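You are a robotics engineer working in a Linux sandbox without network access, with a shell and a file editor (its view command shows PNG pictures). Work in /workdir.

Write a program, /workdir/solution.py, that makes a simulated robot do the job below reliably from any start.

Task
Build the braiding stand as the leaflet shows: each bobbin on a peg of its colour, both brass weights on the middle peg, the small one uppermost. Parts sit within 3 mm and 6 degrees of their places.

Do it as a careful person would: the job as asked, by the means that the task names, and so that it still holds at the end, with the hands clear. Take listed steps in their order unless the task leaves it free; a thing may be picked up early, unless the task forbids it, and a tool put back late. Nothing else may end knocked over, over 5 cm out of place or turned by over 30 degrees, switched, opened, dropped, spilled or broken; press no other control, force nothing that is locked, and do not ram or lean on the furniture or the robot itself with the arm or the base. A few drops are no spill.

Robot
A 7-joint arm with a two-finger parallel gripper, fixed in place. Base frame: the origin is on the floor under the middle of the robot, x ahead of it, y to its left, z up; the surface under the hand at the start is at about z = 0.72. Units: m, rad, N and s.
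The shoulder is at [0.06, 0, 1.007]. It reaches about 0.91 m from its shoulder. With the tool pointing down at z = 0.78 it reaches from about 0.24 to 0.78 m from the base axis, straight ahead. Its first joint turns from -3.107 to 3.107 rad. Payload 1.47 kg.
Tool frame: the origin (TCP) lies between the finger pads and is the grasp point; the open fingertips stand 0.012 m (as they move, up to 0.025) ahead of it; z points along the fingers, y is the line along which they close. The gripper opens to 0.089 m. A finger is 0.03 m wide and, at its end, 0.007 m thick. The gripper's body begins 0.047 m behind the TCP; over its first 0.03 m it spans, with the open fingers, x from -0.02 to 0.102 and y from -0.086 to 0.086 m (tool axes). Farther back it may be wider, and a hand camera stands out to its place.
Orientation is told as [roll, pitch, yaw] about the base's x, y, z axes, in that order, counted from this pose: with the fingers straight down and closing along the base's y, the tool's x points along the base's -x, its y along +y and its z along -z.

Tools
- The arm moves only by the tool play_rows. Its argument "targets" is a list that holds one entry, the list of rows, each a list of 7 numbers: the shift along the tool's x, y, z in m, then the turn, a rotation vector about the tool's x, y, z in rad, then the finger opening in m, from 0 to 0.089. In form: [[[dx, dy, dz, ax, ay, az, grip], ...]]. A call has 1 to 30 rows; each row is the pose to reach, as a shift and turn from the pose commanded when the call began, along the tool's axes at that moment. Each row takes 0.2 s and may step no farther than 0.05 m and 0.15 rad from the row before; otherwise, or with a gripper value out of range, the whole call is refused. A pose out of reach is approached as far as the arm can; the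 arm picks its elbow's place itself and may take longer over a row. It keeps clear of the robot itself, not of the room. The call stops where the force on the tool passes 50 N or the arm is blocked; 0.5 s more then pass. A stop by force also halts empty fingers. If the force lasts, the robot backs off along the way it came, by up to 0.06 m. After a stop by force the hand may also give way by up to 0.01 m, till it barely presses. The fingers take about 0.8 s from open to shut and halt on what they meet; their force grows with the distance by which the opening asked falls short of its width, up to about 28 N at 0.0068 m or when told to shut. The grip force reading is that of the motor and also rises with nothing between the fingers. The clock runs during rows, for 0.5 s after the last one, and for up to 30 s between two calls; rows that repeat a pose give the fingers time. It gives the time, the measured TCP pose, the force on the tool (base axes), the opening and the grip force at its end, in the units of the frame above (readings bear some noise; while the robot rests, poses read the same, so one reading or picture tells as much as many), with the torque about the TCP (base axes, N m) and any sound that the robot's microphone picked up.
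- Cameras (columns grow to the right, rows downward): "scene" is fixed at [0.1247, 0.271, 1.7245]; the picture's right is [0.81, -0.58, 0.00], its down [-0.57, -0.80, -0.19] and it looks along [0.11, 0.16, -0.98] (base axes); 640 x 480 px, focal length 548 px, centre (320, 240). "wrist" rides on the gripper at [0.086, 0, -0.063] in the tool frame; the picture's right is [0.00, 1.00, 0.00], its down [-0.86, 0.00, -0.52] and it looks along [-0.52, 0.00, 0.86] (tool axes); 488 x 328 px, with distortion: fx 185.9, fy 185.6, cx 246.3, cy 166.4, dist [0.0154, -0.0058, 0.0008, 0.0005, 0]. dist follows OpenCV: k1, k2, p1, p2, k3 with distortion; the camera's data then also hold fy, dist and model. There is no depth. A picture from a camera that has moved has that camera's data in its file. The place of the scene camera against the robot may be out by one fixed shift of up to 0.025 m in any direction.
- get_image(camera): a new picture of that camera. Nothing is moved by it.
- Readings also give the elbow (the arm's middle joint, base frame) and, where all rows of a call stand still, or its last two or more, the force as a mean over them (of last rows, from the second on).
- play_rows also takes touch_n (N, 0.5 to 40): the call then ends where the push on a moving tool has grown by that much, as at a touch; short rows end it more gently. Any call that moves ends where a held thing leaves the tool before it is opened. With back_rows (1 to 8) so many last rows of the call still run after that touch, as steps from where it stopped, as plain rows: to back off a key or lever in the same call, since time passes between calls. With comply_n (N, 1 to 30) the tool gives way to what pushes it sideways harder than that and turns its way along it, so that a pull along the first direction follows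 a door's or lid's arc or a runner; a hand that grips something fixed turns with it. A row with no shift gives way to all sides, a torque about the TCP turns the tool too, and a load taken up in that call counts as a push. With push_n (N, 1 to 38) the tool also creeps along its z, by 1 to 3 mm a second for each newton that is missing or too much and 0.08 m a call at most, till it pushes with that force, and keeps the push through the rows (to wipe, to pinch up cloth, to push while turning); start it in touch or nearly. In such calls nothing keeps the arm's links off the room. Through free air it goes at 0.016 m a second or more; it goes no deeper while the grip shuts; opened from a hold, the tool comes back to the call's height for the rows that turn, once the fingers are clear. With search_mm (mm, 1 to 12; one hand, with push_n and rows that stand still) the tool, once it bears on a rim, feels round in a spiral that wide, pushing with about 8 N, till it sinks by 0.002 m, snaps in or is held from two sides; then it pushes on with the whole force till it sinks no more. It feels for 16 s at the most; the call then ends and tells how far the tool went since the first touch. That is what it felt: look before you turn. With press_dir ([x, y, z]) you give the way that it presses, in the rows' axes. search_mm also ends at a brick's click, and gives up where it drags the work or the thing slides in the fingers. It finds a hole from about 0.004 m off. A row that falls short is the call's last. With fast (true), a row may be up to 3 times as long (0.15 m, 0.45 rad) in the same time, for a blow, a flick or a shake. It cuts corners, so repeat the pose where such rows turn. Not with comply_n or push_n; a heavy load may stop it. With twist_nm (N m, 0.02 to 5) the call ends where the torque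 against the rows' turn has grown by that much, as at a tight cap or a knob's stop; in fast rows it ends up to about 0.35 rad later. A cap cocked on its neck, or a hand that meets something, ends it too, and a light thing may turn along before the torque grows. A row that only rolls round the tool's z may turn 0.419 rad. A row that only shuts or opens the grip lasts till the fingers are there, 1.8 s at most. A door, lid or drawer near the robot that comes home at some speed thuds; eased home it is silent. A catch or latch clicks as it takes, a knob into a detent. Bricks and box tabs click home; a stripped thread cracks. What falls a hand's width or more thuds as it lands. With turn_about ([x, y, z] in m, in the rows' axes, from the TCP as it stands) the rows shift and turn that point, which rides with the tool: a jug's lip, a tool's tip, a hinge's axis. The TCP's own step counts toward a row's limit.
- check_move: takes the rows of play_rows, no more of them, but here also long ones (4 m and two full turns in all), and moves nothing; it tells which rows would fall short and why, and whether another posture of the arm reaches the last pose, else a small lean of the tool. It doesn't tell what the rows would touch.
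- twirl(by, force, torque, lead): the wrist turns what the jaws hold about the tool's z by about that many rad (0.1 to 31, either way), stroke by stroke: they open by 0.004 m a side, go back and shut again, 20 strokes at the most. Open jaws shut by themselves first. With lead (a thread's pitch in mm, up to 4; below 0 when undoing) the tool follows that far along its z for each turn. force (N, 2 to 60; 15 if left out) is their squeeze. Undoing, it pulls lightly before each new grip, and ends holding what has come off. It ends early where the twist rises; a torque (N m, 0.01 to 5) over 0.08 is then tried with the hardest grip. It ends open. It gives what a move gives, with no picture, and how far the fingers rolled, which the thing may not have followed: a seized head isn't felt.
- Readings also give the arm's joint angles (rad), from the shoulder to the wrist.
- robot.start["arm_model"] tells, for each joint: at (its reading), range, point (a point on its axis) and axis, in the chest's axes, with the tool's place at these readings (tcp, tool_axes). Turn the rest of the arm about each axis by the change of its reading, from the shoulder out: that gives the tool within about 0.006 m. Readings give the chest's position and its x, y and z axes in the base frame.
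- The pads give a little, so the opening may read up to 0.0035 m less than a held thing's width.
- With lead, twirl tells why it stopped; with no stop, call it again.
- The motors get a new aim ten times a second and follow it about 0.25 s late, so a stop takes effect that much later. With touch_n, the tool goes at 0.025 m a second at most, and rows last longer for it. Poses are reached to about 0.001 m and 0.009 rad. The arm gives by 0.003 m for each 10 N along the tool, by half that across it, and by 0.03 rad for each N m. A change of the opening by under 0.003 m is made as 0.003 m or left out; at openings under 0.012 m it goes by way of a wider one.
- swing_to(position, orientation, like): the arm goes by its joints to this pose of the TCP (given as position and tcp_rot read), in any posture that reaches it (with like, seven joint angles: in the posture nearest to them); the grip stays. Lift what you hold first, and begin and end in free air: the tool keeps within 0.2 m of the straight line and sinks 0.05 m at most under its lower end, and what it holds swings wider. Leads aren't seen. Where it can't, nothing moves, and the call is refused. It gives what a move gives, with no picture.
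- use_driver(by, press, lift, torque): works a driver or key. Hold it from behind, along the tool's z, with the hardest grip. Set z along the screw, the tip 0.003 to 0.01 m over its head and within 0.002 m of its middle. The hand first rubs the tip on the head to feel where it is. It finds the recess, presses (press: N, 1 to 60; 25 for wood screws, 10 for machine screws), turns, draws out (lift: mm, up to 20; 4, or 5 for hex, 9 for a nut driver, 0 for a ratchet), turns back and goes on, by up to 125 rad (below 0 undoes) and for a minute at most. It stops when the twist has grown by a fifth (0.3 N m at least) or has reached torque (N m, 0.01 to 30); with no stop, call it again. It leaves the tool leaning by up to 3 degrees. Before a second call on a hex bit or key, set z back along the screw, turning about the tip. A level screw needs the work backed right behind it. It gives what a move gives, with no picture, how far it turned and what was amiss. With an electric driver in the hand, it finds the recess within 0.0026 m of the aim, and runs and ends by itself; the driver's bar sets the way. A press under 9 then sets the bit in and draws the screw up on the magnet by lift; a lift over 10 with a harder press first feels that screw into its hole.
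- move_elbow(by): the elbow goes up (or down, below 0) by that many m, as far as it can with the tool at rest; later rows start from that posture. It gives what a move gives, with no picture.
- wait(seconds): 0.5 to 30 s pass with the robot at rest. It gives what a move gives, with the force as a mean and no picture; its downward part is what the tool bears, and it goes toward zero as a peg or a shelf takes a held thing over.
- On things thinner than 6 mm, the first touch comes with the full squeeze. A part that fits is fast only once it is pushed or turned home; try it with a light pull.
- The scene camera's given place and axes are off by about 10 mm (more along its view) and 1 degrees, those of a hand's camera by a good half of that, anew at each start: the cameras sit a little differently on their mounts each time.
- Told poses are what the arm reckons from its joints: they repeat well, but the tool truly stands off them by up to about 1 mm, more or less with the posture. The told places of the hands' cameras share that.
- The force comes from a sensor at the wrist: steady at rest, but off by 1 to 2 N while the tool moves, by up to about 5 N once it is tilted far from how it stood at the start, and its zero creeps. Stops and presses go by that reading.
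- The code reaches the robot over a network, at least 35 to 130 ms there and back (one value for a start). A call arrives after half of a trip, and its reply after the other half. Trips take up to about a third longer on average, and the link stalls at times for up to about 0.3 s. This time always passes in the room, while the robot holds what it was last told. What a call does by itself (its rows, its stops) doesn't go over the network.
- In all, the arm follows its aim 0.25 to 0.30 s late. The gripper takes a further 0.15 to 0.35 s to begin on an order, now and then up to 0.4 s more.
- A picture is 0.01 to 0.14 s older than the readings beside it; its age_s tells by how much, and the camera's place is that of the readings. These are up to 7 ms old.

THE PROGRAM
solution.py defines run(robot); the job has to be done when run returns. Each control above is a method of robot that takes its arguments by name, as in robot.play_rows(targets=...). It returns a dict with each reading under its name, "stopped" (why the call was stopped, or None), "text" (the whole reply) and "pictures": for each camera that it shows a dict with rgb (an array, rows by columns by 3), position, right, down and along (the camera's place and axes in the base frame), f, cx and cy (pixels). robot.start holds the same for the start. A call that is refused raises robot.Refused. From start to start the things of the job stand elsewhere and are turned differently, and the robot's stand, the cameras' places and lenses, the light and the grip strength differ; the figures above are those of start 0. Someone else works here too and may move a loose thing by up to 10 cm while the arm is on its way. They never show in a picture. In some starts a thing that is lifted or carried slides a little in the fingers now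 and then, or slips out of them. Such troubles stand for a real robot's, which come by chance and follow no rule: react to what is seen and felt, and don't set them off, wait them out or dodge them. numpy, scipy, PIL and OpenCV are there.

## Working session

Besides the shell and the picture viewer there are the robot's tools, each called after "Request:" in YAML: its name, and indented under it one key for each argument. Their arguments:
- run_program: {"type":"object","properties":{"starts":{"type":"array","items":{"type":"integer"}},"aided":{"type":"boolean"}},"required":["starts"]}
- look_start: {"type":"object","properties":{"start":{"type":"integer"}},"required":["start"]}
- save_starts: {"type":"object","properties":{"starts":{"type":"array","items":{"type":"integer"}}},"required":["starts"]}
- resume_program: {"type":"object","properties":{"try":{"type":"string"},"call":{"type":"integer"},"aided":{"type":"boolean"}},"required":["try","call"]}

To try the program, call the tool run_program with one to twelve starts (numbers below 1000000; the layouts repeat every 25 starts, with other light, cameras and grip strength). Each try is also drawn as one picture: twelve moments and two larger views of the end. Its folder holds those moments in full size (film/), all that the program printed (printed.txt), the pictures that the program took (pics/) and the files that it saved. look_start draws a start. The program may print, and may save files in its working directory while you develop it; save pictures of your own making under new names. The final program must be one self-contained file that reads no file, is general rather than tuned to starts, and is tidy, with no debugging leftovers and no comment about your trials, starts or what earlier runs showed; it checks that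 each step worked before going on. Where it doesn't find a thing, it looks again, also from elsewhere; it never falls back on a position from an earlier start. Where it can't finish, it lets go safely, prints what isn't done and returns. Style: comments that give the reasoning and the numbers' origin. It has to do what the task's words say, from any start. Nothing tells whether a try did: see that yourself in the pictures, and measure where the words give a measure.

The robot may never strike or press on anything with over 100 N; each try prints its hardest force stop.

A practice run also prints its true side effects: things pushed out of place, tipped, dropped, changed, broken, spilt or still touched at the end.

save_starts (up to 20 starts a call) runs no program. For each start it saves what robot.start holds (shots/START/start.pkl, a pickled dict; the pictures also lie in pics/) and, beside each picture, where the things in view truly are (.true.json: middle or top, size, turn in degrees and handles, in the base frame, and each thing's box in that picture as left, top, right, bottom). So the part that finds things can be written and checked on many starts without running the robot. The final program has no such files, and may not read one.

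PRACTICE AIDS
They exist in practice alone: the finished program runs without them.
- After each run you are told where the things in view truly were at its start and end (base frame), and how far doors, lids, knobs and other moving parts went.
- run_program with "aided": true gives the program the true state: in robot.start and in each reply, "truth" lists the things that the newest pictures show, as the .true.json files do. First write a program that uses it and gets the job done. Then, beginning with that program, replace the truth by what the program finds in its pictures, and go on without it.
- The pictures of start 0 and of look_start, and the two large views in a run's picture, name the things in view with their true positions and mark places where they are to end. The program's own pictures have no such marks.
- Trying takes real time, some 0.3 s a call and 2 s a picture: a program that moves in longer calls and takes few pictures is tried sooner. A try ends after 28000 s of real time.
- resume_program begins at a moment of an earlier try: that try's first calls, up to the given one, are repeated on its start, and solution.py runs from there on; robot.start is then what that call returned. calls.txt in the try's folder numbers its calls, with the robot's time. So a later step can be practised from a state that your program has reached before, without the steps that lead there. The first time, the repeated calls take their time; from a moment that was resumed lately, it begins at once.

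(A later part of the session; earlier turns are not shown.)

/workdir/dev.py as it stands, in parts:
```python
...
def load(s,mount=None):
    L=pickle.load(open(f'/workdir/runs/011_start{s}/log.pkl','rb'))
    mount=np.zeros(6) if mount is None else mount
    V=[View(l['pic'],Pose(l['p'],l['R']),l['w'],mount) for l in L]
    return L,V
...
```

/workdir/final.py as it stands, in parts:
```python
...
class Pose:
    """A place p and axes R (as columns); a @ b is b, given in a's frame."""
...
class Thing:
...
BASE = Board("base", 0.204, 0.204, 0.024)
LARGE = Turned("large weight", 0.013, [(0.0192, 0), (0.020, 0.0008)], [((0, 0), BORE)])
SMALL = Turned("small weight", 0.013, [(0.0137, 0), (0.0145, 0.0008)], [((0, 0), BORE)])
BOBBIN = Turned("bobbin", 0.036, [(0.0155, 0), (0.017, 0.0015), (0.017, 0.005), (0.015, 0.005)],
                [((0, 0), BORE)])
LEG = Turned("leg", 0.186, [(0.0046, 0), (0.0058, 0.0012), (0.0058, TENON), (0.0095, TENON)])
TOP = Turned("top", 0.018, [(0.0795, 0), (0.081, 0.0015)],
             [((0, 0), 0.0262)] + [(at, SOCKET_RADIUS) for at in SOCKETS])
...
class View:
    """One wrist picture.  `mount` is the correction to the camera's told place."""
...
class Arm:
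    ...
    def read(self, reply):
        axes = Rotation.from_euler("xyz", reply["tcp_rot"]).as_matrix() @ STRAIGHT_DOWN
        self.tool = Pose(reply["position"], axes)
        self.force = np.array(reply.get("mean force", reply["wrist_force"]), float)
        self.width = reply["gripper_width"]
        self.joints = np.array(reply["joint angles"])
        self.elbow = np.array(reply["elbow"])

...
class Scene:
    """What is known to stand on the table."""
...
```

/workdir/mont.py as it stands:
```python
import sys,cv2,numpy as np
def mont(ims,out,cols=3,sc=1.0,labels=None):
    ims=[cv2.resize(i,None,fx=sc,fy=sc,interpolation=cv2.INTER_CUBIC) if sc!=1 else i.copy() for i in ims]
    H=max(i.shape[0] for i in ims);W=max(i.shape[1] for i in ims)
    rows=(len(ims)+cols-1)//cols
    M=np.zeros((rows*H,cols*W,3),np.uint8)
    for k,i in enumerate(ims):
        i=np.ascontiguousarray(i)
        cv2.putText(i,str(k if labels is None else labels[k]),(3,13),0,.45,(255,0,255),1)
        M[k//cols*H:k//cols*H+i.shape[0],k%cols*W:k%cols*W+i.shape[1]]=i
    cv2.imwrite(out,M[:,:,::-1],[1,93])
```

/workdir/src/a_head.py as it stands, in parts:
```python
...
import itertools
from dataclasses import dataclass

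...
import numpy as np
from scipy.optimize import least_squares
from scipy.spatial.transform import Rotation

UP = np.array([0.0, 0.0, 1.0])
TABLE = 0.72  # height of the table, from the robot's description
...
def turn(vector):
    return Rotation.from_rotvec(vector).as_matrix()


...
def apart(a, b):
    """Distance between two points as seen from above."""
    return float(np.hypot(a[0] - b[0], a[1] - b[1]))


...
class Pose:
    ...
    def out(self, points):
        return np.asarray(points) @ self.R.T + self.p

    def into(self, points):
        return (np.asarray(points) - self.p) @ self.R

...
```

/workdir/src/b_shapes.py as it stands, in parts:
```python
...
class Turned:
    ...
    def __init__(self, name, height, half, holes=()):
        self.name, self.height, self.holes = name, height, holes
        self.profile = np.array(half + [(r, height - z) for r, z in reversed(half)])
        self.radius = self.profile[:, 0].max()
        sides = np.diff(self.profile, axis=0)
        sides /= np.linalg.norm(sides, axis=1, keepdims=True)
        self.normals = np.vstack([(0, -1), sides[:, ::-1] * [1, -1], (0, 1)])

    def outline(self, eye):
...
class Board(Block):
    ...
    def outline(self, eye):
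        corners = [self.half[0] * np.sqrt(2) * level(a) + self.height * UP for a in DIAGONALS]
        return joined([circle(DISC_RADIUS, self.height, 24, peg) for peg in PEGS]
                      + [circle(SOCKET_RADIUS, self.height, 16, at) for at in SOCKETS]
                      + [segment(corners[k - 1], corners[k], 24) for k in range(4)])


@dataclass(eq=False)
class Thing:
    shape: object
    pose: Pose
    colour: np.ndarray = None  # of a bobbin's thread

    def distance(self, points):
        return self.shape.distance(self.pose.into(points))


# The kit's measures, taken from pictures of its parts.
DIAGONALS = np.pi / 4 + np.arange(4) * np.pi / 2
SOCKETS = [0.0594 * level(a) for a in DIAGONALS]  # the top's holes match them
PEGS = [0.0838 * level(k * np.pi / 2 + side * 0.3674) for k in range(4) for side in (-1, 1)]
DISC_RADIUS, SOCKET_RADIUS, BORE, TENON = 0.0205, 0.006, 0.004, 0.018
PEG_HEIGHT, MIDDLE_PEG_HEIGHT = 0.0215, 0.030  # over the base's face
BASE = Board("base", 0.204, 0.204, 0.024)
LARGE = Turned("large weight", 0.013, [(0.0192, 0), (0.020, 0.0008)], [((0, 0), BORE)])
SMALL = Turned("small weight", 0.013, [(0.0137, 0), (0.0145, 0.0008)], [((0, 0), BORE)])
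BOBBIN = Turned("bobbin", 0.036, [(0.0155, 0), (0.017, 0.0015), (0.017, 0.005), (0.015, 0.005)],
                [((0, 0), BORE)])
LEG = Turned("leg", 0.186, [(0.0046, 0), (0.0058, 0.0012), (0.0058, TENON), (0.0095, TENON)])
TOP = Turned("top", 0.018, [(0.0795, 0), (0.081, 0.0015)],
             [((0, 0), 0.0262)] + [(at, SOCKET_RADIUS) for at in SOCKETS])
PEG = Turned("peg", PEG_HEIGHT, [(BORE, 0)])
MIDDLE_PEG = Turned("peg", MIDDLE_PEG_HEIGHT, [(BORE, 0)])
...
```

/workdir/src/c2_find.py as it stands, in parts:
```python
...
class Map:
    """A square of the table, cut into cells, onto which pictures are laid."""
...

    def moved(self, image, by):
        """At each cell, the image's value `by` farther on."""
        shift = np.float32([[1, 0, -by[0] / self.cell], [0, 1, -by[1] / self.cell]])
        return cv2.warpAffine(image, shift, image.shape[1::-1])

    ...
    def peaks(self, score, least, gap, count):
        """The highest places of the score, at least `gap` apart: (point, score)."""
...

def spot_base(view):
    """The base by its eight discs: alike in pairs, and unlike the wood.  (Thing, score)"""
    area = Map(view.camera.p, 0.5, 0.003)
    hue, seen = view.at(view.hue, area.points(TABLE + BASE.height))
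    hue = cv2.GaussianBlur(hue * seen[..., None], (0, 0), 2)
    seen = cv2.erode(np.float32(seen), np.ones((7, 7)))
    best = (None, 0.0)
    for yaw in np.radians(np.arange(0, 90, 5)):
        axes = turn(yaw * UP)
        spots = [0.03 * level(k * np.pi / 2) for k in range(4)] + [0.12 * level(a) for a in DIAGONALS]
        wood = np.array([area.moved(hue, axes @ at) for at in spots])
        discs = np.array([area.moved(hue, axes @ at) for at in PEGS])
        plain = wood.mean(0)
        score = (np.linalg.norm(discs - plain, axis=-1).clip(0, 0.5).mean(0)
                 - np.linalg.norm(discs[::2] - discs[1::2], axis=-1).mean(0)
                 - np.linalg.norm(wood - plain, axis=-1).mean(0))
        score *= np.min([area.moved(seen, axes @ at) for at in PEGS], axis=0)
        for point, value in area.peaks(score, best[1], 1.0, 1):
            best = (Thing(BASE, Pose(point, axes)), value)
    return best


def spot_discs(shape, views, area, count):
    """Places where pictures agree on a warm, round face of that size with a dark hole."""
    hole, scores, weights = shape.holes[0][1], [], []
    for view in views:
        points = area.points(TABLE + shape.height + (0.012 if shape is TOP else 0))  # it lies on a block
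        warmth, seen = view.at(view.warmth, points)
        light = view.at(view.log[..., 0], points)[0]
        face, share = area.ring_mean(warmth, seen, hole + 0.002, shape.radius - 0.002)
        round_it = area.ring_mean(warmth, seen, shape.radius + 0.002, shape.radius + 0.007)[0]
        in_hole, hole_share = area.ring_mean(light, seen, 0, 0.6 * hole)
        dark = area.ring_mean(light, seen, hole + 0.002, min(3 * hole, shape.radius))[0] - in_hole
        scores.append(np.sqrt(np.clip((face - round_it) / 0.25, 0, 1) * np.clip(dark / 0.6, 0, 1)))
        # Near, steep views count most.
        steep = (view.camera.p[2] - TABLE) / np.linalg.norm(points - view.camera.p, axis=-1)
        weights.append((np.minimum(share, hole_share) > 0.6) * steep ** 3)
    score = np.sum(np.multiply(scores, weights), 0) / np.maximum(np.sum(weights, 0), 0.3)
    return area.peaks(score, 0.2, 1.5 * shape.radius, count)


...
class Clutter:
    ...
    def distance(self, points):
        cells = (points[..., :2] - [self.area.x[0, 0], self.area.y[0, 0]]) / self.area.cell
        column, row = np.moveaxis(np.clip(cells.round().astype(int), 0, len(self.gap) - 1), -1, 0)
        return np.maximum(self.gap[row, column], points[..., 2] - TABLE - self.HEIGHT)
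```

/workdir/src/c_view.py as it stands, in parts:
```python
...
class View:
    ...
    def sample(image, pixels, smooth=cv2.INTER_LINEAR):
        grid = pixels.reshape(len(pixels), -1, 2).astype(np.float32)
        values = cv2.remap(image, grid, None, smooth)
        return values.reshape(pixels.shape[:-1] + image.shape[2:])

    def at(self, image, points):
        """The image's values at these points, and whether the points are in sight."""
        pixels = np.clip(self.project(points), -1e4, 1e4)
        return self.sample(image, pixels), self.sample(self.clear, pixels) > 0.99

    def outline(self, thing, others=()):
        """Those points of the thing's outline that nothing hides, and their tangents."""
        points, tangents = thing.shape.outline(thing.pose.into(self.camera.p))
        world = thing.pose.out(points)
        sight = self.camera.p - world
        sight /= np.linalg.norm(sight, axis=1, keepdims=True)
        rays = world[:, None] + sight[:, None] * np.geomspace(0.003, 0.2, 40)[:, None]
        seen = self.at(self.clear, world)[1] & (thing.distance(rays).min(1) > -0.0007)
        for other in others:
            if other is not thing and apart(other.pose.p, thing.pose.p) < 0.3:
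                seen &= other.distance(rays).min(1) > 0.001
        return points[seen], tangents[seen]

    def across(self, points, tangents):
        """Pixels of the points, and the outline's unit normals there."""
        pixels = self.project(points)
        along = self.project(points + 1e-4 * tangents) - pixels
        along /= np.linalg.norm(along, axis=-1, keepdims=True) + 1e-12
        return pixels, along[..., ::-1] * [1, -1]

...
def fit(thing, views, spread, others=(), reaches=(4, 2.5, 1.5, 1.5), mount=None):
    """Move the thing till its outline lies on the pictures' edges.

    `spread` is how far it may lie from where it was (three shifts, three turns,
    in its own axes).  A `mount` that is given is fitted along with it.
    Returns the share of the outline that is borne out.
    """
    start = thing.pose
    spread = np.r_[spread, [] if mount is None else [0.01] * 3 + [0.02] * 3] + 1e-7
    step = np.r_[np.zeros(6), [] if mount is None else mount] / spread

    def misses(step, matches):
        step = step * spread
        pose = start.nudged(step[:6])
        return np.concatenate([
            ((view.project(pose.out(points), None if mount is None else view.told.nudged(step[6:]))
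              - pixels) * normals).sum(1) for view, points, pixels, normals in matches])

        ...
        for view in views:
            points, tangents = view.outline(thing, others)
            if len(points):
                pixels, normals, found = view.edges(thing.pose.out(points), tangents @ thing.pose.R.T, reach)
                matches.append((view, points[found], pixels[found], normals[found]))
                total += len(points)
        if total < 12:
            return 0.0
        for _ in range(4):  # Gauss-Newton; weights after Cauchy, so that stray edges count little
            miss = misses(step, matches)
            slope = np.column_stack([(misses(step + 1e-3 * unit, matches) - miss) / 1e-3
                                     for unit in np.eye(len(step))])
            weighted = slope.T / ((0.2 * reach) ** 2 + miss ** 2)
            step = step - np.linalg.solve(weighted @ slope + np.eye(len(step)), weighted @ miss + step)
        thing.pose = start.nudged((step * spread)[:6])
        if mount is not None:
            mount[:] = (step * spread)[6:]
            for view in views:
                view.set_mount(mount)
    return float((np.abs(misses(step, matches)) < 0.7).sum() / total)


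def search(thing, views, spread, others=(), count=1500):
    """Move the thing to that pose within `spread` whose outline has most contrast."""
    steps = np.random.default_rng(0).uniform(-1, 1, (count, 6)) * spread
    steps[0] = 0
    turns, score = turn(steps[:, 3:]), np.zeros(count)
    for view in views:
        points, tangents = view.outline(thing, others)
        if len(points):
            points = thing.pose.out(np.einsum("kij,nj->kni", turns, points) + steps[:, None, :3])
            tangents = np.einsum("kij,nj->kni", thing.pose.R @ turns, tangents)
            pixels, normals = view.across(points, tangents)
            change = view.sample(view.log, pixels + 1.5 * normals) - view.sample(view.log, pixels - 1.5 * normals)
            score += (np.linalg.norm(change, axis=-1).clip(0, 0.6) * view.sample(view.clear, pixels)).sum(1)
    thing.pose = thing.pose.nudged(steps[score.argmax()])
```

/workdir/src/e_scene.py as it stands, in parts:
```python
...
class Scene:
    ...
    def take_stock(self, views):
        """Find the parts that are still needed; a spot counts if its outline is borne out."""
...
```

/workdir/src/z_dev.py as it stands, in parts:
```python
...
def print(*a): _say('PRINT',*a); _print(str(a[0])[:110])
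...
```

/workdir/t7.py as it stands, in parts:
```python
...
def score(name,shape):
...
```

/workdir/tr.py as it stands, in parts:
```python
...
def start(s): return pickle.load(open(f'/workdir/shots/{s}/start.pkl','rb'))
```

```bash
cd /workdir && wc -l final.py && grep -E "PICK|HOME|PRINT|STOCK|PRESS" runs/012_start0/dev.txt | cut -c1-170; sed -n '/PICK bobbin/,/HOME/p' runs/012_start0/dev.txt | head -40 | cut -c1-200; tail -70 runs/012_start0/dev.txt | head -48 | cut -c1-200
```

```text
1061 final.py
  47.1 STOCK [('top', 0.017, 0.564), ('leg', 0.202, 0.628), ('leg', 0.222, 0.684), ('leg', 0.138, 0.651), ('leg', 0.159, 0.707), ('bob', 0.562, 0.366), ('bob', 0.407, 0.2
  47.1 ==== PICK large weight [131.9, 376.6, 720.0] r 0.38
  79.9   == PRESS seat [282.9, 474.7, 744.0] tilt 0.39 twist 0.02
  87.5   == HOME large weight calls 4 off [-0.5, -0.4, -0.4]
  90.4 ==== PICK small weight [216.3, 297.2, 720.0] r 0.34
  94.0 PRINT Looking again: the small weight is not where it was.
 123.8 STOCK [('top', 0.016, 0.564), ('leg', 0.202, 0.628), ('leg', 0.222, 0.684), ('leg', 0.138, 0.651), ('leg', 0.158, 0.707), ('bob', 0.215, 0.297), ('bob', 0.562, 0.3
 123.8 ==== PICK small weight [361.5, 153.3, 720.0] r 0.34
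 152.8   == PRESS seat [283.0, 474.6, 757.0] tilt 0.41 twist 0.01
 160.6   == HOME small weight calls 5 off [0.4, -0.1, 3.4]
 163.8 ==== PICK bobbin [562.4, 366.3, 720.0] r 0.62
 182.4   == PRESS seat [206.8, 440.3, 744.0] tilt 0.41 twist 0.59
 189.3   == HOME bobbin calls 4 off [-0.3, -0.2, 0.4]
 192.3 ==== PICK bobbin [503.7, 427.8, 720.0] r 0.62
 209.7   == PRESS seat [206.6, 508.3, 744.0] tilt 0.38 twist 0.03
 214.3   == HOME bobbin calls 2 off [0.3, 0.1, 0.1]
 217.7 ==== PICK bobbin [586.5, 293.5, 720.0] r 0.6
 236.1   == PRESS seat [317.5, 398.6, 744.0] tilt 0.4 twist -0.21
 247.0   == HOME bobbin calls 7 off [0.1, -0.4, 0.8]
 250.1 ==== PICK bobbin [502.7, 317.7, 720.0] r 0.54
 266.4   == PRESS seat [316.5, 551.5, 744.0] tilt 0.4 twist -0.7
 284.3   == HOME bobbin calls 13 off [0.8, 0.3, 0.7]
 287.5 ==== PICK bobbin [390.5, 318.3, 720.0] r 0.46
 304.1   == PRESS seat [248.6, 550.6, 744.0] tilt 0.4 twist -0.27
 310.8   == HOME bobbin calls 4 off [-0.2, 0.3, 1.4]
 314.2 ==== PICK bobbin [407.1, 223.8, 720.0] r 0.41
 335.1   == PRESS seat [248.9, 398.5, 744.0] tilt 0.41 twist 1.59
 345.3   == HOME bobbin calls 7 off [-0.4, -0.1, 0.6]
 348.9 ==== PICK bobbin [215.0, 297.1, 720.0] r 0.34
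 366.8   == PRESS seat [359.4, 441.6, 744.0] tilt 0.38 twist -0.01
 373.6   == HOME bobbin calls 4 off [0.4, 0.0, 0.9]
 377.0 ==== PICK bobbin [263.9, 219.1, 720.0] r 0.3
 395.8   == PRESS seat [359.0, 509.1, 744.0] tilt 0.26 twist 0.97
 402.7   == HOME bobbin calls 4 off [-0.3, 0.1, 0.4]
 405.6 ==== PICK leg [202.2, 627.7, 728.0] r 0.64
 422.1   == PRESS seat [283.1, 415.4, 726.0] tilt 0.4 twist 0.06
 428.5   == HOME leg calls 4 off [0.1, 0.0, 0.3]
 431.6 ==== PICK leg [222.0, 684.0, 728.0] r 0.7
 449.1   == PRESS seat [342.2, 475.2, 726.0] tilt 0.4 twist -0.07
 455.4   == HOME leg calls 4 off [0.0, 0.6, 0.0]
 458.4 ==== PICK leg [138.1, 650.5, 728.0] r 0.66
 474.4   == PRESS seat [223.1, 474.1, 726.0] tilt 0.41 twist -0.45
 479.6   == HOME leg calls 3 off [-0.5, 0.1, -0.2]
 482.6 ==== PICK leg [158.3, 707.3, 728.0] r 0.71
 499.1   == PRESS seat [282.6, 533.8, 726.0] tilt 0.41 twist -0.38
 505.6   == HOME leg calls 4 off [-0.2, 0.9, 0.3]
 508.4 ==== PICK top [16.4, 563.9, 733.0] r 0.57
 525.2 PRINT Looking again: the base is not where it was.
 163.8 ==== PICK bobbin [562.4, 366.3, 720.0] r 0.62
 168.3 #78 17 go<pick [561.0, 364.7, 806.2] F [-0.5, -0.6, -0.1] w 51.8 q [0.3, 0.6, 0.3, 1.9, 0.2, 0.4, -0.9]  
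 168.3 #79 PIC 27 look<pick<build
 168.3      fit bobbin locate 0.8 moved [-0.0, -0.3, 0.0] turn [0.0, 0.0, -0.0]
 169.2 #80 1 reach<pick [562.0, 365.4, 801.4] F [-0.2, -0.7, -0.1] w 51.8   
 171.8 #81 6 shift<pick [561.4, 365.1, 749.4] F [-0.3, -0.4, -0.4] w 51.8   
 171.8 #82 PIC 28 look<pick<build
 171.8      fit bobbin locate 0.53 moved [0.5, -0.4, 0.0] turn [-0.0, -0.0, 0.0]
 173.8 #83 1 set_grip<pick [561.3, 365.1, 749.6] F [-0.3, -0.5, -0.3] w 33.3   
 175.2 #84 4 shift<pick [561.5, 365.2, 794.9] F [-0.2, -0.6, -0.8] w 33.3   
 179.8 #85 20 go<put<build [206.8, 438.6, 820.0] F [-0.4, -0.5, -0.7] w 33.3 q [0.4, 0.2, 0.8, 2.5, 0.6, 0.2, -1.2]  
 179.8 #86 PIC 29 look<measure<put<build
 179.8      true held - believed [-0.4, -0.4, 0.4] tilt 0 red braiding bobbin
 179.8      fit base measure 0.96 moved [0.3, 0.2, 0.0] turn [-0.0, -0.0, 0.8]
 179.8      fit bobbin measure 0.66 moved [0.6, -0.0, 0.2] turn [-2.9, -8.0, -0.0]
 181.1 #87 3 reach<put<build [207.9, 438.0, 799.4] F [-0.1, -0.4, -1.0] w 33.3   
 181.1 #88 PIC 30 look<measure<put<build
 181.1      true held - believed [-0.9, -0.8, -0.2] tilt 0 red braiding bobbin
 181.1      fit base measure 0.94 moved [-0.2, 0.1, 0.0] turn [-0.0, -0.0, -0.0]
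 181.1      fit bobbin measure 0.66 moved [-0.4, -0.3, -0.1] turn [-0.1, 4.6, -0.0]
 182.4 #89 3 reach<put<build [207.5, 439.3, 800.1] F [-0.1, -0.4, -0.8] w 33.3   
 182.4   == PRESS seat [206.8, 440.3, 744.0] tilt 0.41 twist 0.59
 183.6 #90 3 shift<bring_over<press_home [207.0, 438.7, 797.6] F [-0.3, -0.3, -0.7] w 33.3   
 184.8 #91 3 shift<bring_over<press_home [208.1, 438.7, 797.6] F [-0.3, -0.3, -0.6] w 33.3   
 185.9 #92 3 shift<bring_over<press_home [206.9, 438.8, 798.2] F [-0.2, -0.3, -0.4] w 33.3   
 189.3 #93 13 shift<press_home [207.2, 438.6, 773.6] F [-0.3, -1.1, 0.5] w 33.3  STOP stopped in row 13: the force on the tool changed by as much as was ask 
 189.3   == HOME bobbin calls 4 off [-0.3, -0.2, 0.4]
 192.3 ==== PICK bobbin [503.7, 427.8, 720.0] r 0.62
 196.6 #97 18 go<pick [503.2, 427.2, 804.7] F [-0.2, -0.3, -0.2] w 51.5 q [0.8, 0.5, 0.0, 2.0, -0.1, 0.2, 0.2]  
 196.6 #98 PIC 32 look<pick<build
 196.6      fit bobbin locate 0.75 moved [-0.2, 0.5, 0.0] turn [0.0, -0.0, 0.0]
 197.5 #99 1 reach<pick [501.8, 426.8, 799.4] F [-0.1, -0.4, -0.3] w 51.5   
 200.0 #100 5 shift<pick [502.0, 426.7, 749.5] F [-0.2, -0.4, -0.2] w 51.5   
 200.0 #101 PIC 33 look<pick<build
 200.0      fit bobbin locate 0.77 moved [-0.6, -0.3, 0.0] turn [0.0, 0.0, -0.0]
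 201.5 #102 1 set_grip<pick [501.8, 426.7, 749.6] F [-0.2, -0.1, -0.3] w 33.3   
 202.9 #103 4 shift<pick [501.2, 426.4, 794.6] F [-0.3, -0.6, -1.2] w 33.3   
 207.1 #104 18 go<put<build [205.4, 505.3, 820.8] F [-0.2, -0.2, -0.8] w 33.3 q [1.0, 0.3, 0.3, 2.4, -0.3, 0.1, 0.2]  
 207.1 #105 PIC 34 look<measure<put<build
 207.1      true held - believed [-1.0, -0.3, -0.3] tilt 0 green braiding bobbin
 499.1 #313 3 reach<put<build [282.9, 533.9, 913.4] F [-0.3, -0.4, -0.4] w 18.9   
 499.1   == PRESS seat [282.6, 533.8, 726.0] tilt 0.41 twist -0.38
 500.3 #314 3 shift<bring_over<press_home [281.9, 533.2, 911.9] F [-0.5, -0.5, -0.2] w 18.9   
 501.5 #315 3 shift<bring_over<press_home [282.0, 532.9, 910.5] F [-0.4, -0.2, -0.3] w 18.9   
 502.7 #316 3 shift<bring_over<press_home [282.2, 532.8, 912.7] F [-0.6, -0.2, -0.4] w 18.9   
 505.6 #317 12 shift<press_home [282.1, 533.8, 890.9] F [-0.6, -0.5, 2.4] w 18.9   
 505.6   == HOME leg calls 4 off [-0.2, 0.9, 0.3]
 506.6 #318 1 set_grip<put<build [282.2, 533.4, 889.4] F [-0.5, -0.3, 0.6] w 30.4   
 508.4 #319 6 shift<put<build [282.2, 532.6, 939.7] F [-0.3, -0.3, 0.0] w 30.4   
 508.4 #320 PIC 86 look<put<build<run
 508.4      fit leg put 0.82 moved [0.0, 0.7, 0.4] turn [0.0, 0.0, -0.0]
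 508.4 ==== PICK top [16.4, 563.9, 733.0] r 0.57
 512.5 #321 17 go<pick [60.1, 537.6, 810.9] F [0.0, -0.4, 0.2] w 78.1 q [1.5, 0.4, 0.1, 1.9, -0.1, 0.8, 0.6]  
 512.5 #322 PIC 87 look<pick<build
 512.5      fit top follow 0.64 moved [0.5, -0.7, -0.5] turn [9.3, 19.2, -2.3]
 513.4 #323 1 reach<pick [61.0, 537.2, 806.5] F [0.1, -0.4, -0.1] w 78.1   
 516.0 #324 6 shift<pick [61.1, 536.3, 754.6] F [-0.6, -0.2, 0.0] w 78.1   
 516.0 #325 PIC 88 look<pick<build
 516.0      fit top follow 0.5 moved [-0.2, 0.2, 1.1] turn [2.3, -7.8, -0.4]
 516.9 #326 1 reach<pick [60.6, 537.5, 757.3] F [-0.1, -0.4, 0.2] w 78.1   
 519.2 #327 1 set_grip<pick [60.9, 537.4, 757.3] F [-0.2, -0.3, 0.0] w 58.2   
 520.6 #328 4 shift<pick [60.5, 536.4, 802.1] F [-0.4, -0.4, -2.2] w 58.2   
 525.2 #329 20 go<put<build [319.9, 438.2, 960.1] F [-0.2, -0.4, -1.8] w 58.2 q [1.1, 0.1, -0.1, 1.9, 0.0, 1.1, 0.2]  
 525.2 #330 PIC 89 look<measure<put<build
 525.2      true held - believed [0.0, 1.6, 0.4] tilt 0 braiding stand top
 525.2      fit base measure 0.47 moved [-0.7, -0.0, -0.0] turn [-0.0, 0.0, 0.2]
 525.2 PRINT Looking again: the base is not where it was.
 528.5 #331 30 shift<let_go<build [319.8, 438.4, 917.3] F [-0.2, -0.1, -1.6] w 58.2 q [1.2, 0.2, -0.2, 2.0, 0.0, 1.0, 0.2] STOP stopped in row 13: the force on the tool changed by as much as was ask 
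 529.7 #332 1 set_grip<let_go<build [319.9, 438.4, 917.5] F [-0.1, 0.0, -0.3] w 69.4 q [1.2, 0.2, -0.2, 2.0, 0.0, 1.0, 0.2]  
 531.1 #333 4 shift<let_go<build [320.2, 437.6, 1028.9] F [-0.2, -0.2, 0.0] w 69.4 q [1.2, 0.1, -0.1, 1.7, 0.0, 1.3, 0.2]  
 535.4 #334 18 go<view_from<survey [-12.0, 445.7, 1030.7] F [-0.6, -0.3, 0.2] w 89.0 q [1.6, -0.5, 0.1, 2.5, 0.1, 0.5, -0.1]  
 535.4 #335 PIC 90 look<view_from<survey<build
 539.0 #336 15 go<view_from<survey [251.1, 407.4, 1030.3] F [-0.5, -0.4, 0.1] w 89.0 q [1.2, -0.5, -0.1, 2.5, -0.1, 0.6, 0.0]  
 539.0 #337 PIC 91 look<view_from<survey<build
 542.7 #338 15 go<view_from<survey [447.8, 227.4, 1029.6] F [-0.5, -0.1, 0.1] w 89.0 q [0.8, -0.5, -0.3, 2.5, -0.2, 0.6, 0.2]  
 542.7 #339 PIC 92 look<view_from<survey<build
 547.0 #340 18 go<survey<build [257.3, 488.7, 979.4] F [0.0, 0.0, 0.3] w 89.0 q [0.9, 0.3, 0.5, 1.7, -0.6, 1.4, 2.1]  
 547.0 #341 PIC 93 look<survey<build<run
 552.3 #342 23 go<survey<build [270.3, 447.8, 980.5] F [-0.1, -0.3, 0.1] w 89.0 q [0.7, 0.1, 0.5, 1.9, -0.0, 1.2, 0.0]  
 552.3 #343 PIC 94 look<survey<build<run
 557.5 #344 23 go<survey<build [310.8, 462.1, 979.7] F [-0.4, -0.5, 0.2] w 89.0 q [0.5, 0.3, 0.5, 1.7, 0.3, 1.3, -1.9]  
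 557.5 #345 PIC 95 look<survey<build<run
 557.5      fit base survey 0.3 moved [-0.3, 0.1, -0.0] turn [-0.0, -0.0, -1.2]
 557.5 Traceback (most recent call last):
  File "solution.py", line 1051, in build
    self.put(place)
    ~~~~~~~~^^^^^^^
  File "solution.py", line 991, in put
```

View /workdir/runs/012_start0/film.png

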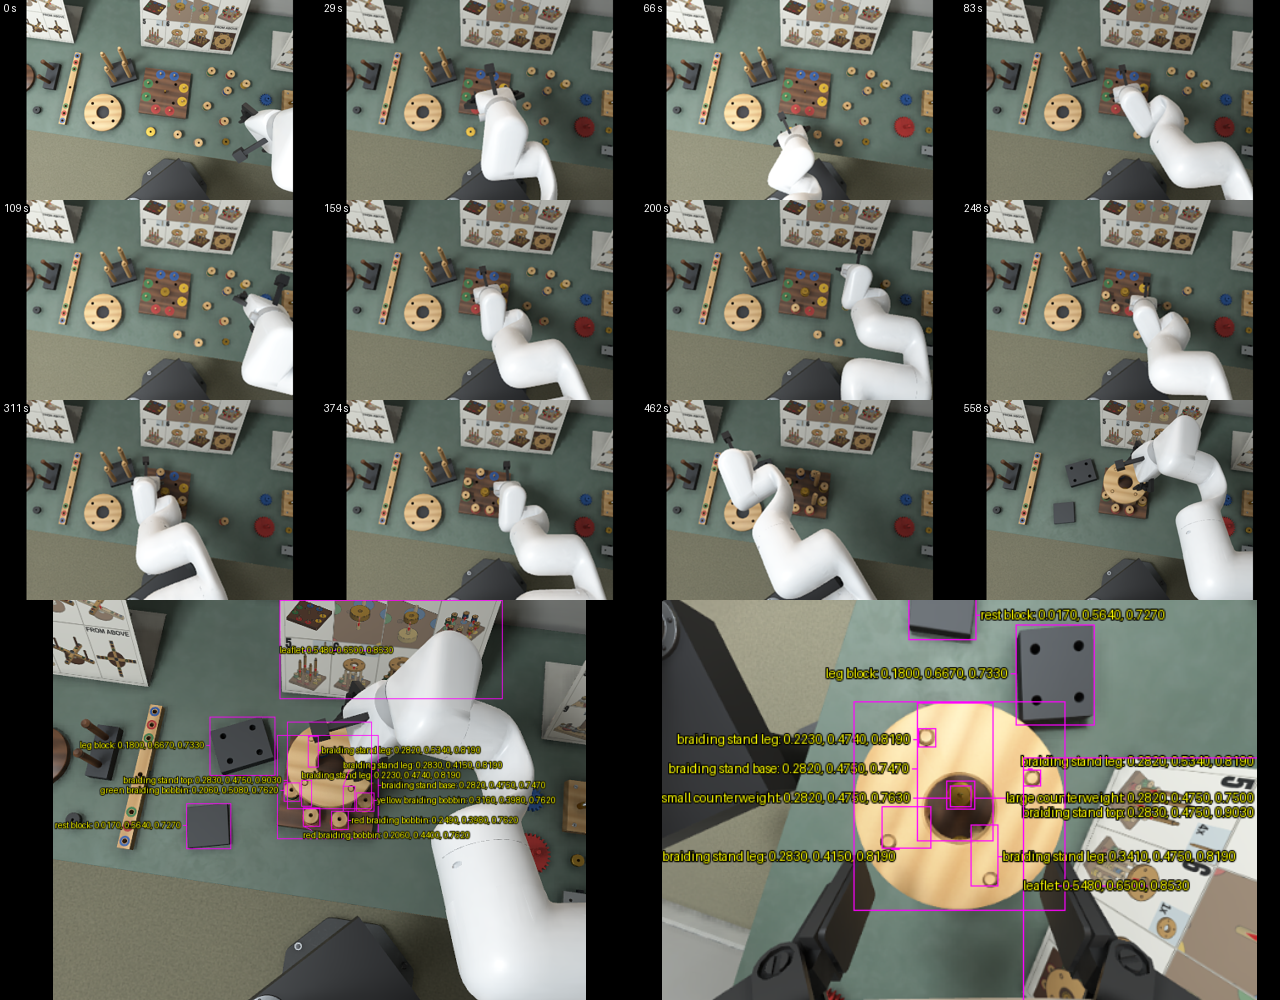

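```bash
cd /workdir && F=runs/012_start0/dev.txt; grep STOCK $F | head -1; awk '/PRESS seat \[283.0, 474.6, 757/,/HOME/' $F | cut -c1-120;  awk '/PRESS seat \[316.5, 551/,/HOME/' $F | cut -c1-120; grep -E "fit (bobbin|leg|large|small)" $F | awk '{k=$3" "($4=="weight"?$5:$4); v=($4=="weight"?$6:$5); a[k]=a[k]" "v} END{for(k in a)print k,a[k]}'; grep "true held" $F | awk '{print $6,$7,$8,$10,$11,$13}' | tr '\n' ';'
cat > show.py <<'EOF'
from dev import *
SH={s.name:s for s in (LARGE,SMALL,BOBBIN,LEG,TOP)}
def loadrun(r):
    import glob
    d=glob.glob(f'/workdir/runs/{r}*')[0]; L=pickle.load(open(d+'/log.pkl','rb')); m=L[-1]['mount']
    return L,[View(l['pic'],Pose(l['p'],l['R']),l['w'],m) for l in L]
def scene_of(l):
    sc=Scene(); sc.base=Thing(BASE,Pose(*l['base']))
    for p,f in zip(sc.places,l['filled']): p.filled=f
    sc.loose=[Thing(SH[n],Pose(p,R)) for n,p,R in l['loose']]
    return sc
def held_of(l): return Thing(SH[l['held'][0]],Pose(l['p'],l['R'])@Pose(*l['held'][1:]))
if __name__=='__main__':
    L,V=loadrun(sys.argv[1]); idx=[int(a) for a in sys.argv[3:]]; sc=float(sys.argv[2])
    mont([L[i]['pic']['rgb'] for i in idx],'v/a.jpg',3 if sc<1.3 else 2,sc,idx)
EOF
python show.py 012_start0 1 2 3 4 5 6 7 87 88 89
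```

```text
  47.1 STOCK [('top', 0.017, 0.564), ('leg', 0.202, 0.628), ('leg', 0.222, 0.684), ('leg', 0.138, 0.651), ('leg', 0.159, 0.707), ('bob', 0.562, 0.366), ('bob', 0.407, 0.224), ('bob', 0.215, 0.297), ('bob', 0.264, 0.219), ('bob', 0.504, 0.428), ('bob', 0.587, 0.293), ('bob', 0.391, 0.318), ('bob', 0.503, 0.317), ('lar', 0.132, 0.377), ('sma', 0.216, 0.297)]
 152.8   == PRESS seat [283.0, 474.6, 757.0] tilt 0.41 twist 0.01
 153.9 #70 3 shift<bring_over<press_home [280.8, 469.1, 808.0] F [-0.3, -0.5, -0.6] w 28.8   
 155.1 #71 3 shift<bring_over<press_home [280.5, 470.6, 808.7] F [-0.2, -0.4, -0.8] w 28.8   
 156.3 #72 3 shift<bring_over<press_home [280.5, 470.6, 808.5] F [-0.2, -0.4, -0.8] w 28.8   
 159.2 #73 11 shift<press_home [280.7, 470.0, 791.8] F [0.2, -0.3, -0.4] w 28.8  STOP stopped in row 11: the force on th
 160.6 #74 4 shift<press_home [280.7, 470.0, 791.7] F [-0.4, -0.9, 2.0] w 28.8   
 160.6   == HOME small weight calls 5 off [0.4, -0.1, 3.4]
 266.4   == PRESS seat [316.5, 551.5, 744.0] tilt 0.4 twist -0.7
 267.5 #148 3 shift<bring_over<press_home [314.4, 550.0, 797.6] F [0.1, -0.3, -1.0] w 32.6   
 268.7 #149 3 shift<bring_over<press_home [313.6, 550.5, 797.6] F [-0.0, -0.1, -0.9] w 32.6   
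 269.9 #150 3 shift<bring_over<press_home [314.2, 551.6, 796.8] F [0.0, -0.3, -0.9] w 32.6   
 271.5 #151 13 shift<press_home [314.8, 551.4, 794.2] F [0.1, -0.4, -0.9] w 32.6  STOP stopped in row 5: the force on th
 272.9 #152 4 shift<press_home [314.8, 551.5, 792.9] F [-0.2, -0.4, -0.8] w 32.6   
 274.1 #153 3 shift<press_home [315.0, 551.3, 797.5] F [-0.2, -0.4, -0.9] w 32.6   
 275.3 #154 3 shift<bring_over<press_home [315.0, 551.3, 797.4] F [-0.1, -0.4, -1.0] w 32.6   
 276.4 #155 3 shift<bring_over<press_home [315.2, 552.1, 797.4] F [-0.2, -0.4, -1.0] w 32.6   
 277.6 #156 3 shift<bring_over<press_home [315.4, 552.1, 798.1] F [-0.3, -0.2, -1.1] w 32.6   
 278.9 #157 13 shift<press_home [315.2, 551.5, 794.9] F [-0.5, -0.2, -0.4] w 32.6  STOP stopped in row 4: the force on t
 280.3 #158 4 shift<press_home [315.2, 551.5, 794.7] F [-0.7, -1.4, 2.6] w 32.6   
 281.3 #159 2 shift<press_home [315.2, 550.7, 794.9] F [-0.3, -0.3, -1.0] w 32.6   
 284.3 #160 12 shift<press_home [315.0, 551.2, 773.8] F [-1.1, -0.8, 1.8] w 32.6   
 284.3   == HOME bobbin calls 13 off [0.8, 0.3, 0.7]
bobbin put  0.78 0.79 0.67 0.8 0.76 0.86 0.64 0.73
large put  0.69
leg locate  0.89 0.86 0.93 0.91 0.89 0.91 0.93 0.94
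small put  0.63
large locate  0.72 0.68
bobbin locate  0.8 0.53 0.75 0.77 0.67 0.66 0.74 0.8 0.82 0.73 0.74 0.74 0.71 0.63 0.69 0.67
small measure  0.75 0.65
leg measure  0.89 0.9 0.79 0.78 0.87 0.89 0.86 0.84
bobbin measure  0.66 0.66 0.61 0.65 0.79 0.74 0.71 0.82 0.66 0.84 0.76 0.73 0.67 0.63 0.87 0.85
small locate  0.0 0.72 0.7
leg put  0.89 0.72 0.79 0.82
large measure  0.78 0.8
[-0.4, 0.2, 0.1] 0 large ;[-0.7, -0.0, 0.7] 0 large ;[-0.9, -0.1, -0.1] 0 small ;[-0.6, 0.1, 0.1] 1 small ;[-0.4, -0.4, 0.4] 0 red bobbin;[-0.9, -0.8, -0.2] 0 red bobbin;[-1.0, -0.3, -0.3] 0 green bobbin;[-0.6, -0.2, -0.9] 1 green bobbin;[-0.1, -0.2, 0.5] 0 yellow bobbin;[-1.4, -0.4, -0.5] 0 yellow bobbin;[-0.7, -0.4, 0.0] 0 blue bobbin;[-1.7, 0.3, -0.6] 0 blue bobbin;[-0.3, -0.7, -0.0] 0 green bobbin;[-1.5, -0.6, -0.4] 0 green bobbin;[-0.1, 0.2, -0.1] 0 red bobbin;[0.4, -0.6, -0.8] 0 red bobbin;[-0.5, 0.1, 0.0] 0 yellow bobbin;[-1.5, 0.2, -0.5] 0 yellow bobbin;[-0.5, -0.7, -0.1] 0 blue bobbin;[-0.6, 0.4, -0.1] 0 blue bobbin;[-0.3, -0.9, -0.3] 0 braiding leg;[-0.6, -0.0, 0.3] 0 braiding leg;[-1.1, -0.0, 0.8] 0 braiding leg;[-0.1, -0.5, 0.3] 0 braiding leg;[-0.8, -0.8, 0.1] 0 braiding leg;[-0.9, -0.1, 0.4] 0 braiding leg;[-0.5, -0.8, 0.5] 0 braiding leg;[-0.1, -0.1, -0.7] 0 braiding leg;[0.0, 1.6, 0.4] 0 braiding top;
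```

View /workdir/v/a.jpg

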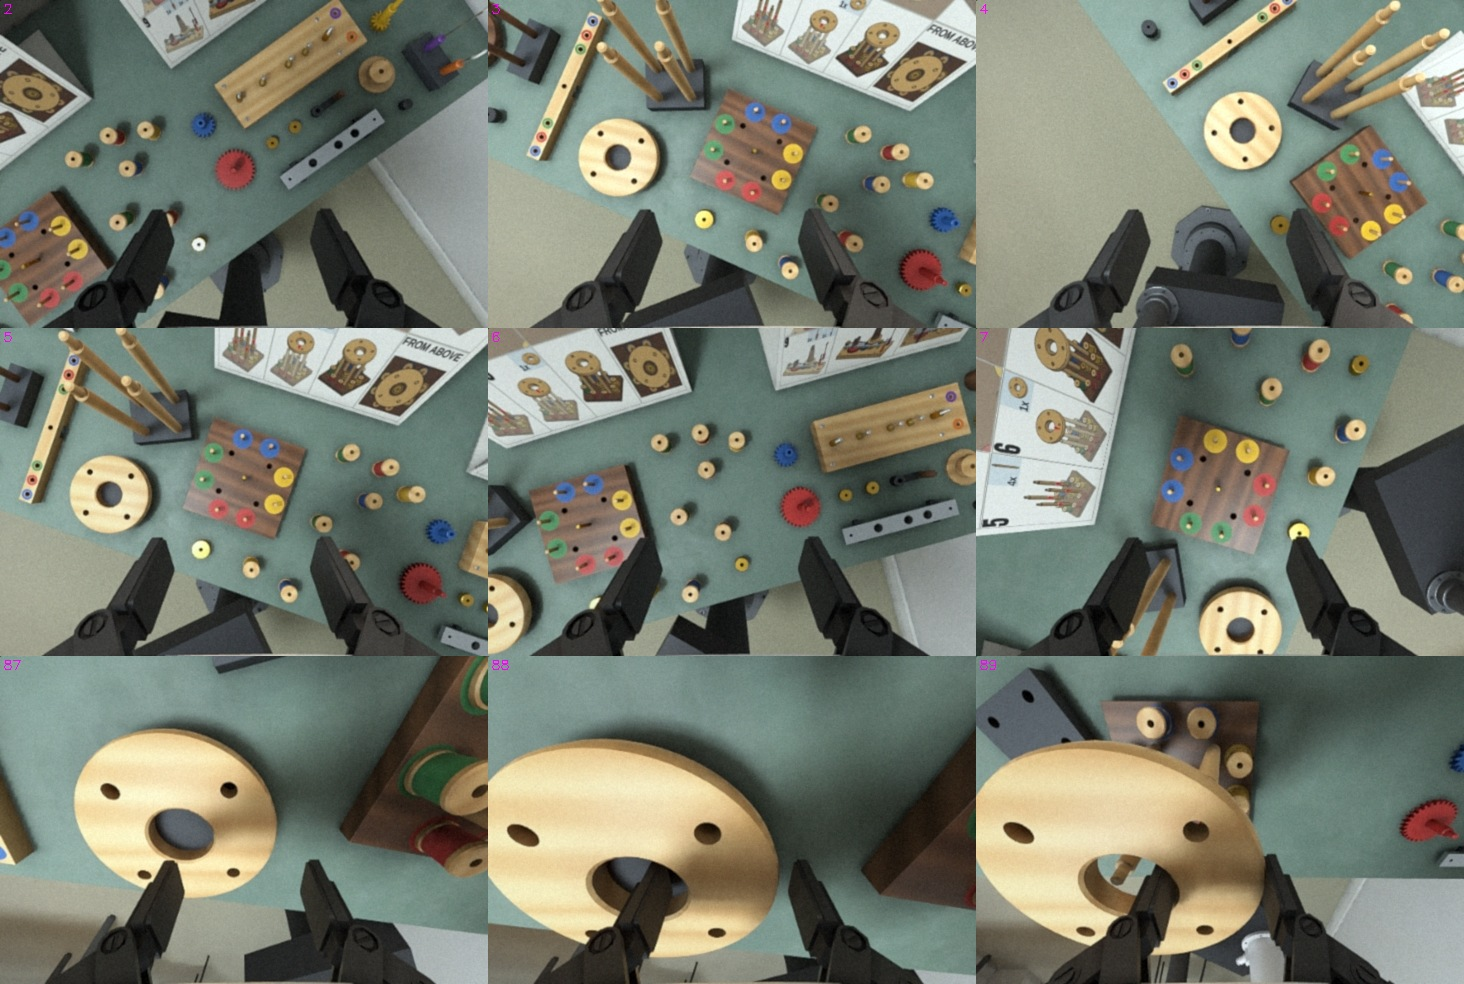

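```bash
cd /workdir && python - <<'EOF'
def sub(f,old,new):
    s=open(f).read(); assert old in s,(f,old[:60]); open(f,'w').write(s.replace(old,new,1))
def between(f,a,b,new):
    s=open(f).read(); i=s.index(a); j=s.index(b,i) if b else len(s); open(f,'w').write(s[:i]+new+s[j:])
B,C,F,E,J='src/b_shapes.py','src/c_view.py','src/c2_find.py','src/e_scene.py','src/f_job.py'
sub(B,"        self.radius = self.profile[:, 0].max()\n","        self.radius = self.profile[:, 0].max()\n        self.half = np.array([self.radius, self.radius, height / 2])\n")
between(B,"@dataclass(eq=False)\nclass Thing","# The kit's measures",'''@dataclass(eq=False)
class Thing:
    shape: object
    pose: Pose
    colour: np.ndarray = None  # of a bobbin's thread
    pivot: tuple = (0.0, 0.0, 0.0)  # the point, in its own frame, that it would turn about

    def distance(self, points):
        return self.shape.distance(self.pose.into(points))

    def middle(self):
        return self.pose.out(self.shape.half * UP)

    def bounds(self):
        """The lowest and highest corner of an upright box round it."""
        half = np.abs(self.pose.R) @ self.shape.half
        return self.middle() - half, self.middle() + half

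    def nudged(self, steps):
        """Places and axes after shifts steps[..., :3] and turns steps[..., 3:] in its own axes."""
        turns = turn(steps[..., 3:])
        return self.pose.out(steps[..., :3] + self.pivot - turns @ self.pivot), self.pose.R @ turns


''')
between(C,"    def outline(self, thing","    def across(",'''    def outline(self, thing, others=()):
        """Those points of the thing's outline that nothing hides, and their tangents."""
        points, tangents = thing.shape.outline(thing.pose.into(self.camera.p))
        world = thing.pose.out(points)
        seen = self.at(self.clear, world)[1]
        sight = self.camera.p - world
        sight /= np.linalg.norm(sight, axis=1, keepdims=True)
        for other in {thing, *others}:
            # Follow the lines of sight through the heights that the other fills.
            low, high = other.bounds()
            ends = np.maximum(([low[2], high[2]] - world[:, 2:]) / np.maximum(sight[:, 2:], 0.1), 0.003)
            first, last = (world + sight * ends[:, [k]] for k in (0, 1))
            near = seen & (np.maximum(first, last) > low).all(1) & (np.minimum(first, last) < high).all(1)
            if near.any():
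                gaps = other.distance(np.linspace(first[near], last[near], 24)).min(0)
                seen[near] = gaps > (-0.0007 if other is thing else 0.001)
        return points[seen], tangents[seen]

''')
sub(C,"    start = thing.pose\n","    start = replace(thing)\n")
sub(C,"        pose = start.nudged(step[:6])\n","        pose = Pose(*start.nudged(step[:6]))\n")
sub(C,"thing.pose = start.nudged((step * spread)[:6])","thing.pose = Pose(*start.nudged((step * spread)[:6]))")
sub(C,"< 0.7).sum() / total)","< 0.7).sum() / max(total, 40))")
sub(C,"""            miss = misses(step, matches)
            slope = np.column_stack([(misses(step + 1e-3 * unit, matches) - miss) / 1e-3
                                     for unit in np.eye(len(step))])
""","""            miss = misses(step, matches)
            if round_ == 0:
                slope = np.column_stack([(misses(step + 1e-3 * unit, matches) - miss) / 1e-3
                                         for unit in np.eye(len(step))])
""")
sub(C,"for _ in range(4):  # Gauss","for round_ in range(6):  # Gauss")
between(C,"    turns, score = turn(steps","zzzz" and None,'''    (places, axes), score = thing.nudged(steps), np.zeros(count)
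    for view in views:
        points, tangents = view.outline(thing, others)
        if len(points):
            pixels, normals = view.across(points @ axes.mT + places[:, None], tangents @ axes.mT)
            change = view.sample(view.log, pixels + 1.5 * normals) - view.sample(view.log, pixels - 1.5 * normals)
            score += (np.linalg.norm(change, axis=-1).clip(0, 0.6) * view.sample(view.clear, pixels)).sum(1)
    thing.pose = Pose(places[score.argmax()], axes[score.argmax()])
''')
s=open(C).read().replace("axes.mT","axes.swapaxes(1, 2)"); open(C,'w').write(s)
sub('src/a_head.py',"from dataclasses import dataclass","from dataclasses import dataclass, replace")
sub('src/a_head.py',"from scipy.optimize import least_squares\n","")
between(F,"def spot_base(view)","def spot_discs(",'''def spot_base(view, count=3):
    """Places of a warm square of the base's size, on cooler ground: likeliest first."""
    area = Map(view.camera.p, 0.5, 0.004)
    warmth, seen = view.at(view.warmth, area.points(TABLE + BASE.height))
    warmth = cv2.GaussianBlur(np.where(seen, warmth.clip(-0.2, 0.3), np.nan), (3, 3), 0)
    half, yaws, scores = BASE.half[0], np.radians(np.arange(0, 90, 4)), []
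    for yaw in yaws:
        sides = []
        for axes in (turn((yaw + k * np.pi / 2) * UP) for k in range(4)):
            steps = [area.moved(warmth, axes @ [half - 0.007, y, 0]) - area.moved(warmth, axes @ [half + 0.009, y, 0])
                     for y in (-0.093, -0.07, 0, 0.07, 0.093)]  # between the coloured discs
            sides.append(np.nan_to_num(steps).clip(0, 0.3).mean(0))
        scores.append(np.mean(sides, 0))
    best = Map.at_best(scores)
    return [Thing(BASE, Pose(point, turn(yaws[area.value(best, point)] * UP)))
            for point, _ in area.peaks(np.max(scores, 0), 0.12, 0.03, count)]


''')
sub(F,"    best = Map.at_best(scores)\n","    best = np.argmax(scores, 0)\n")
sub(F,"    def moved(self",'''    def value(self, image, points):
        cells = (points[..., :2] - [self.x[0, 0], self.y[0, 0]]) / self.cell
        column, row = np.moveaxis(np.clip(cells.round().astype(int), 0, len(image) - 1), -1, 0)
        return image[row, column]

    def moved(self''')
sub(F,"return cv2.warpAffine(image, shift, image.shape[1::-1])","return cv2.warpAffine(image, shift, image.shape[1::-1], borderValue=np.nan)")
between(F,"        cells = (points[..., :2] - [self.area.x",None,"        return np.maximum(self.area.value(self.gap, points), points[..., 2] - TABLE - self.HEIGHT)\n")
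EOF
cat > t11.py <<'EOF'
from show import *
def test(v,c,others=lambda b:()):
    o=[]
    for b in spot_base(v):
        p=b.pose.p; f=fit(b,[v],[.01,.01,.01,0,0,.1],others(b),reaches=(5,3,2)); o.append('%.2f(%.0f)'%(f,apart(p,c)*1e3))
    return ' '.join(o) or '-'
for s in STARTS[::2]:
    L,V=load(s); c=tru(L[1],'base')[0]['centre']; t0=time.time()
    print(s,' | '.join(test(v,c) for v in V[:8]),round(time.time()-t0,1))
L,V=loadrun('012_start0')
for i in (0,1,2,3,4,5,86,90,91,92,93,94): print(i,test(V[i],[.282,.475]))
sc=scene_of(L[10]); sc.loose=[]; t0=time.time(); sc.take_stock(V[4:10]); print(time.time()-t0,[(t.shape.name[:3],*np.round(t.pose.p[:2],3).tolist()) for t in sc.loose])
EOF
python t11.py
```

```text
1 0.87(13) 0.19(518) | 0.92(7) 0.26(90) 0.17(148) | 0.91(5) 0.25(605) | 0.95(2) 0.17(84) 0.15(94) | 0.94(4) 0.17(90) | 0.93(2) | 0.89(10) 0.16(346) 0.17(509) | - 1.9
4 0.87(6) 0.19(316) | 0.93(6) 0.15(91) 0.20(323) | 0.91(9) 0.10(91) 0.13(618) | 0.94(6) 0.13(96) 0.12(94) | 0.94(7) 0.10(107) 0.15(36) | 0.94(6) 0.12(94) 0.08(157) | 0.10(94) | - 1.9
18 0.90(18) 0.21(352) 0.14(335) | 0.92(5) 0.19(337) 0.11(64) | 0.92(10) 0.12(328) 0.20(586) | 0.93(3) 0.11(65) 0.16(35) | 0.94(3) 0.24(152) 0.16(144) | 0.94(7) 0.14(145) 0.23(154) | 0.42(17) | - 1.9
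44 0.74(15) 0.16(338) 0.13(609) | 0.92(4) 0.20(323) | 0.89(9) 0.23(585) | 0.92(7) 0.16(44) 0.16(67) | 0.94(6) 0.18(72) 0.21(60) | 0.92(6) 0.14(53) 0.16(26) | 0.94(10) 0.13(300) 0.18(333) | 0.13(335) 0.16(366) 1.9
0 0.90(5) 0.24(66) 0.23(34)
1 0.90(3) 0.26(87) 0.19(84)
2 0.19(615)
3 0.92(3) 0.18(90) 0.18(330)
4 0.88(2) 0.18(207) 0.25(158)
5 0.92(1) 0.20(329) 0.20(88)
86 0.36(3)
90 0.29(4)
91 0.18(8) 0.17(47) 0.16(336)
92 0.35(10) 0.20(91) 0.27(611)
93 -
94 -
8.64076018333435 [('top', 0.017, 0.564), ('leg', 0.202, 0.628), ('leg', 0.222, 0.684), ('leg', 0.138, 0.651), ('leg', 0.159, 0.707), ('bob', 0.562, 0.366), ('bob', 0.407, 0.224), ('bob', 0.215, 0.297), ('bob', 0.504, 0.428), ('bob', 0.264, 0.219), ('bob', 0.587, 0.293), ('bob', 0.391, 0.318), ('bob', 0.503, 0.317), ('lar', 0.132, 0.377), ('sma', 0.361, 0.153)]
```

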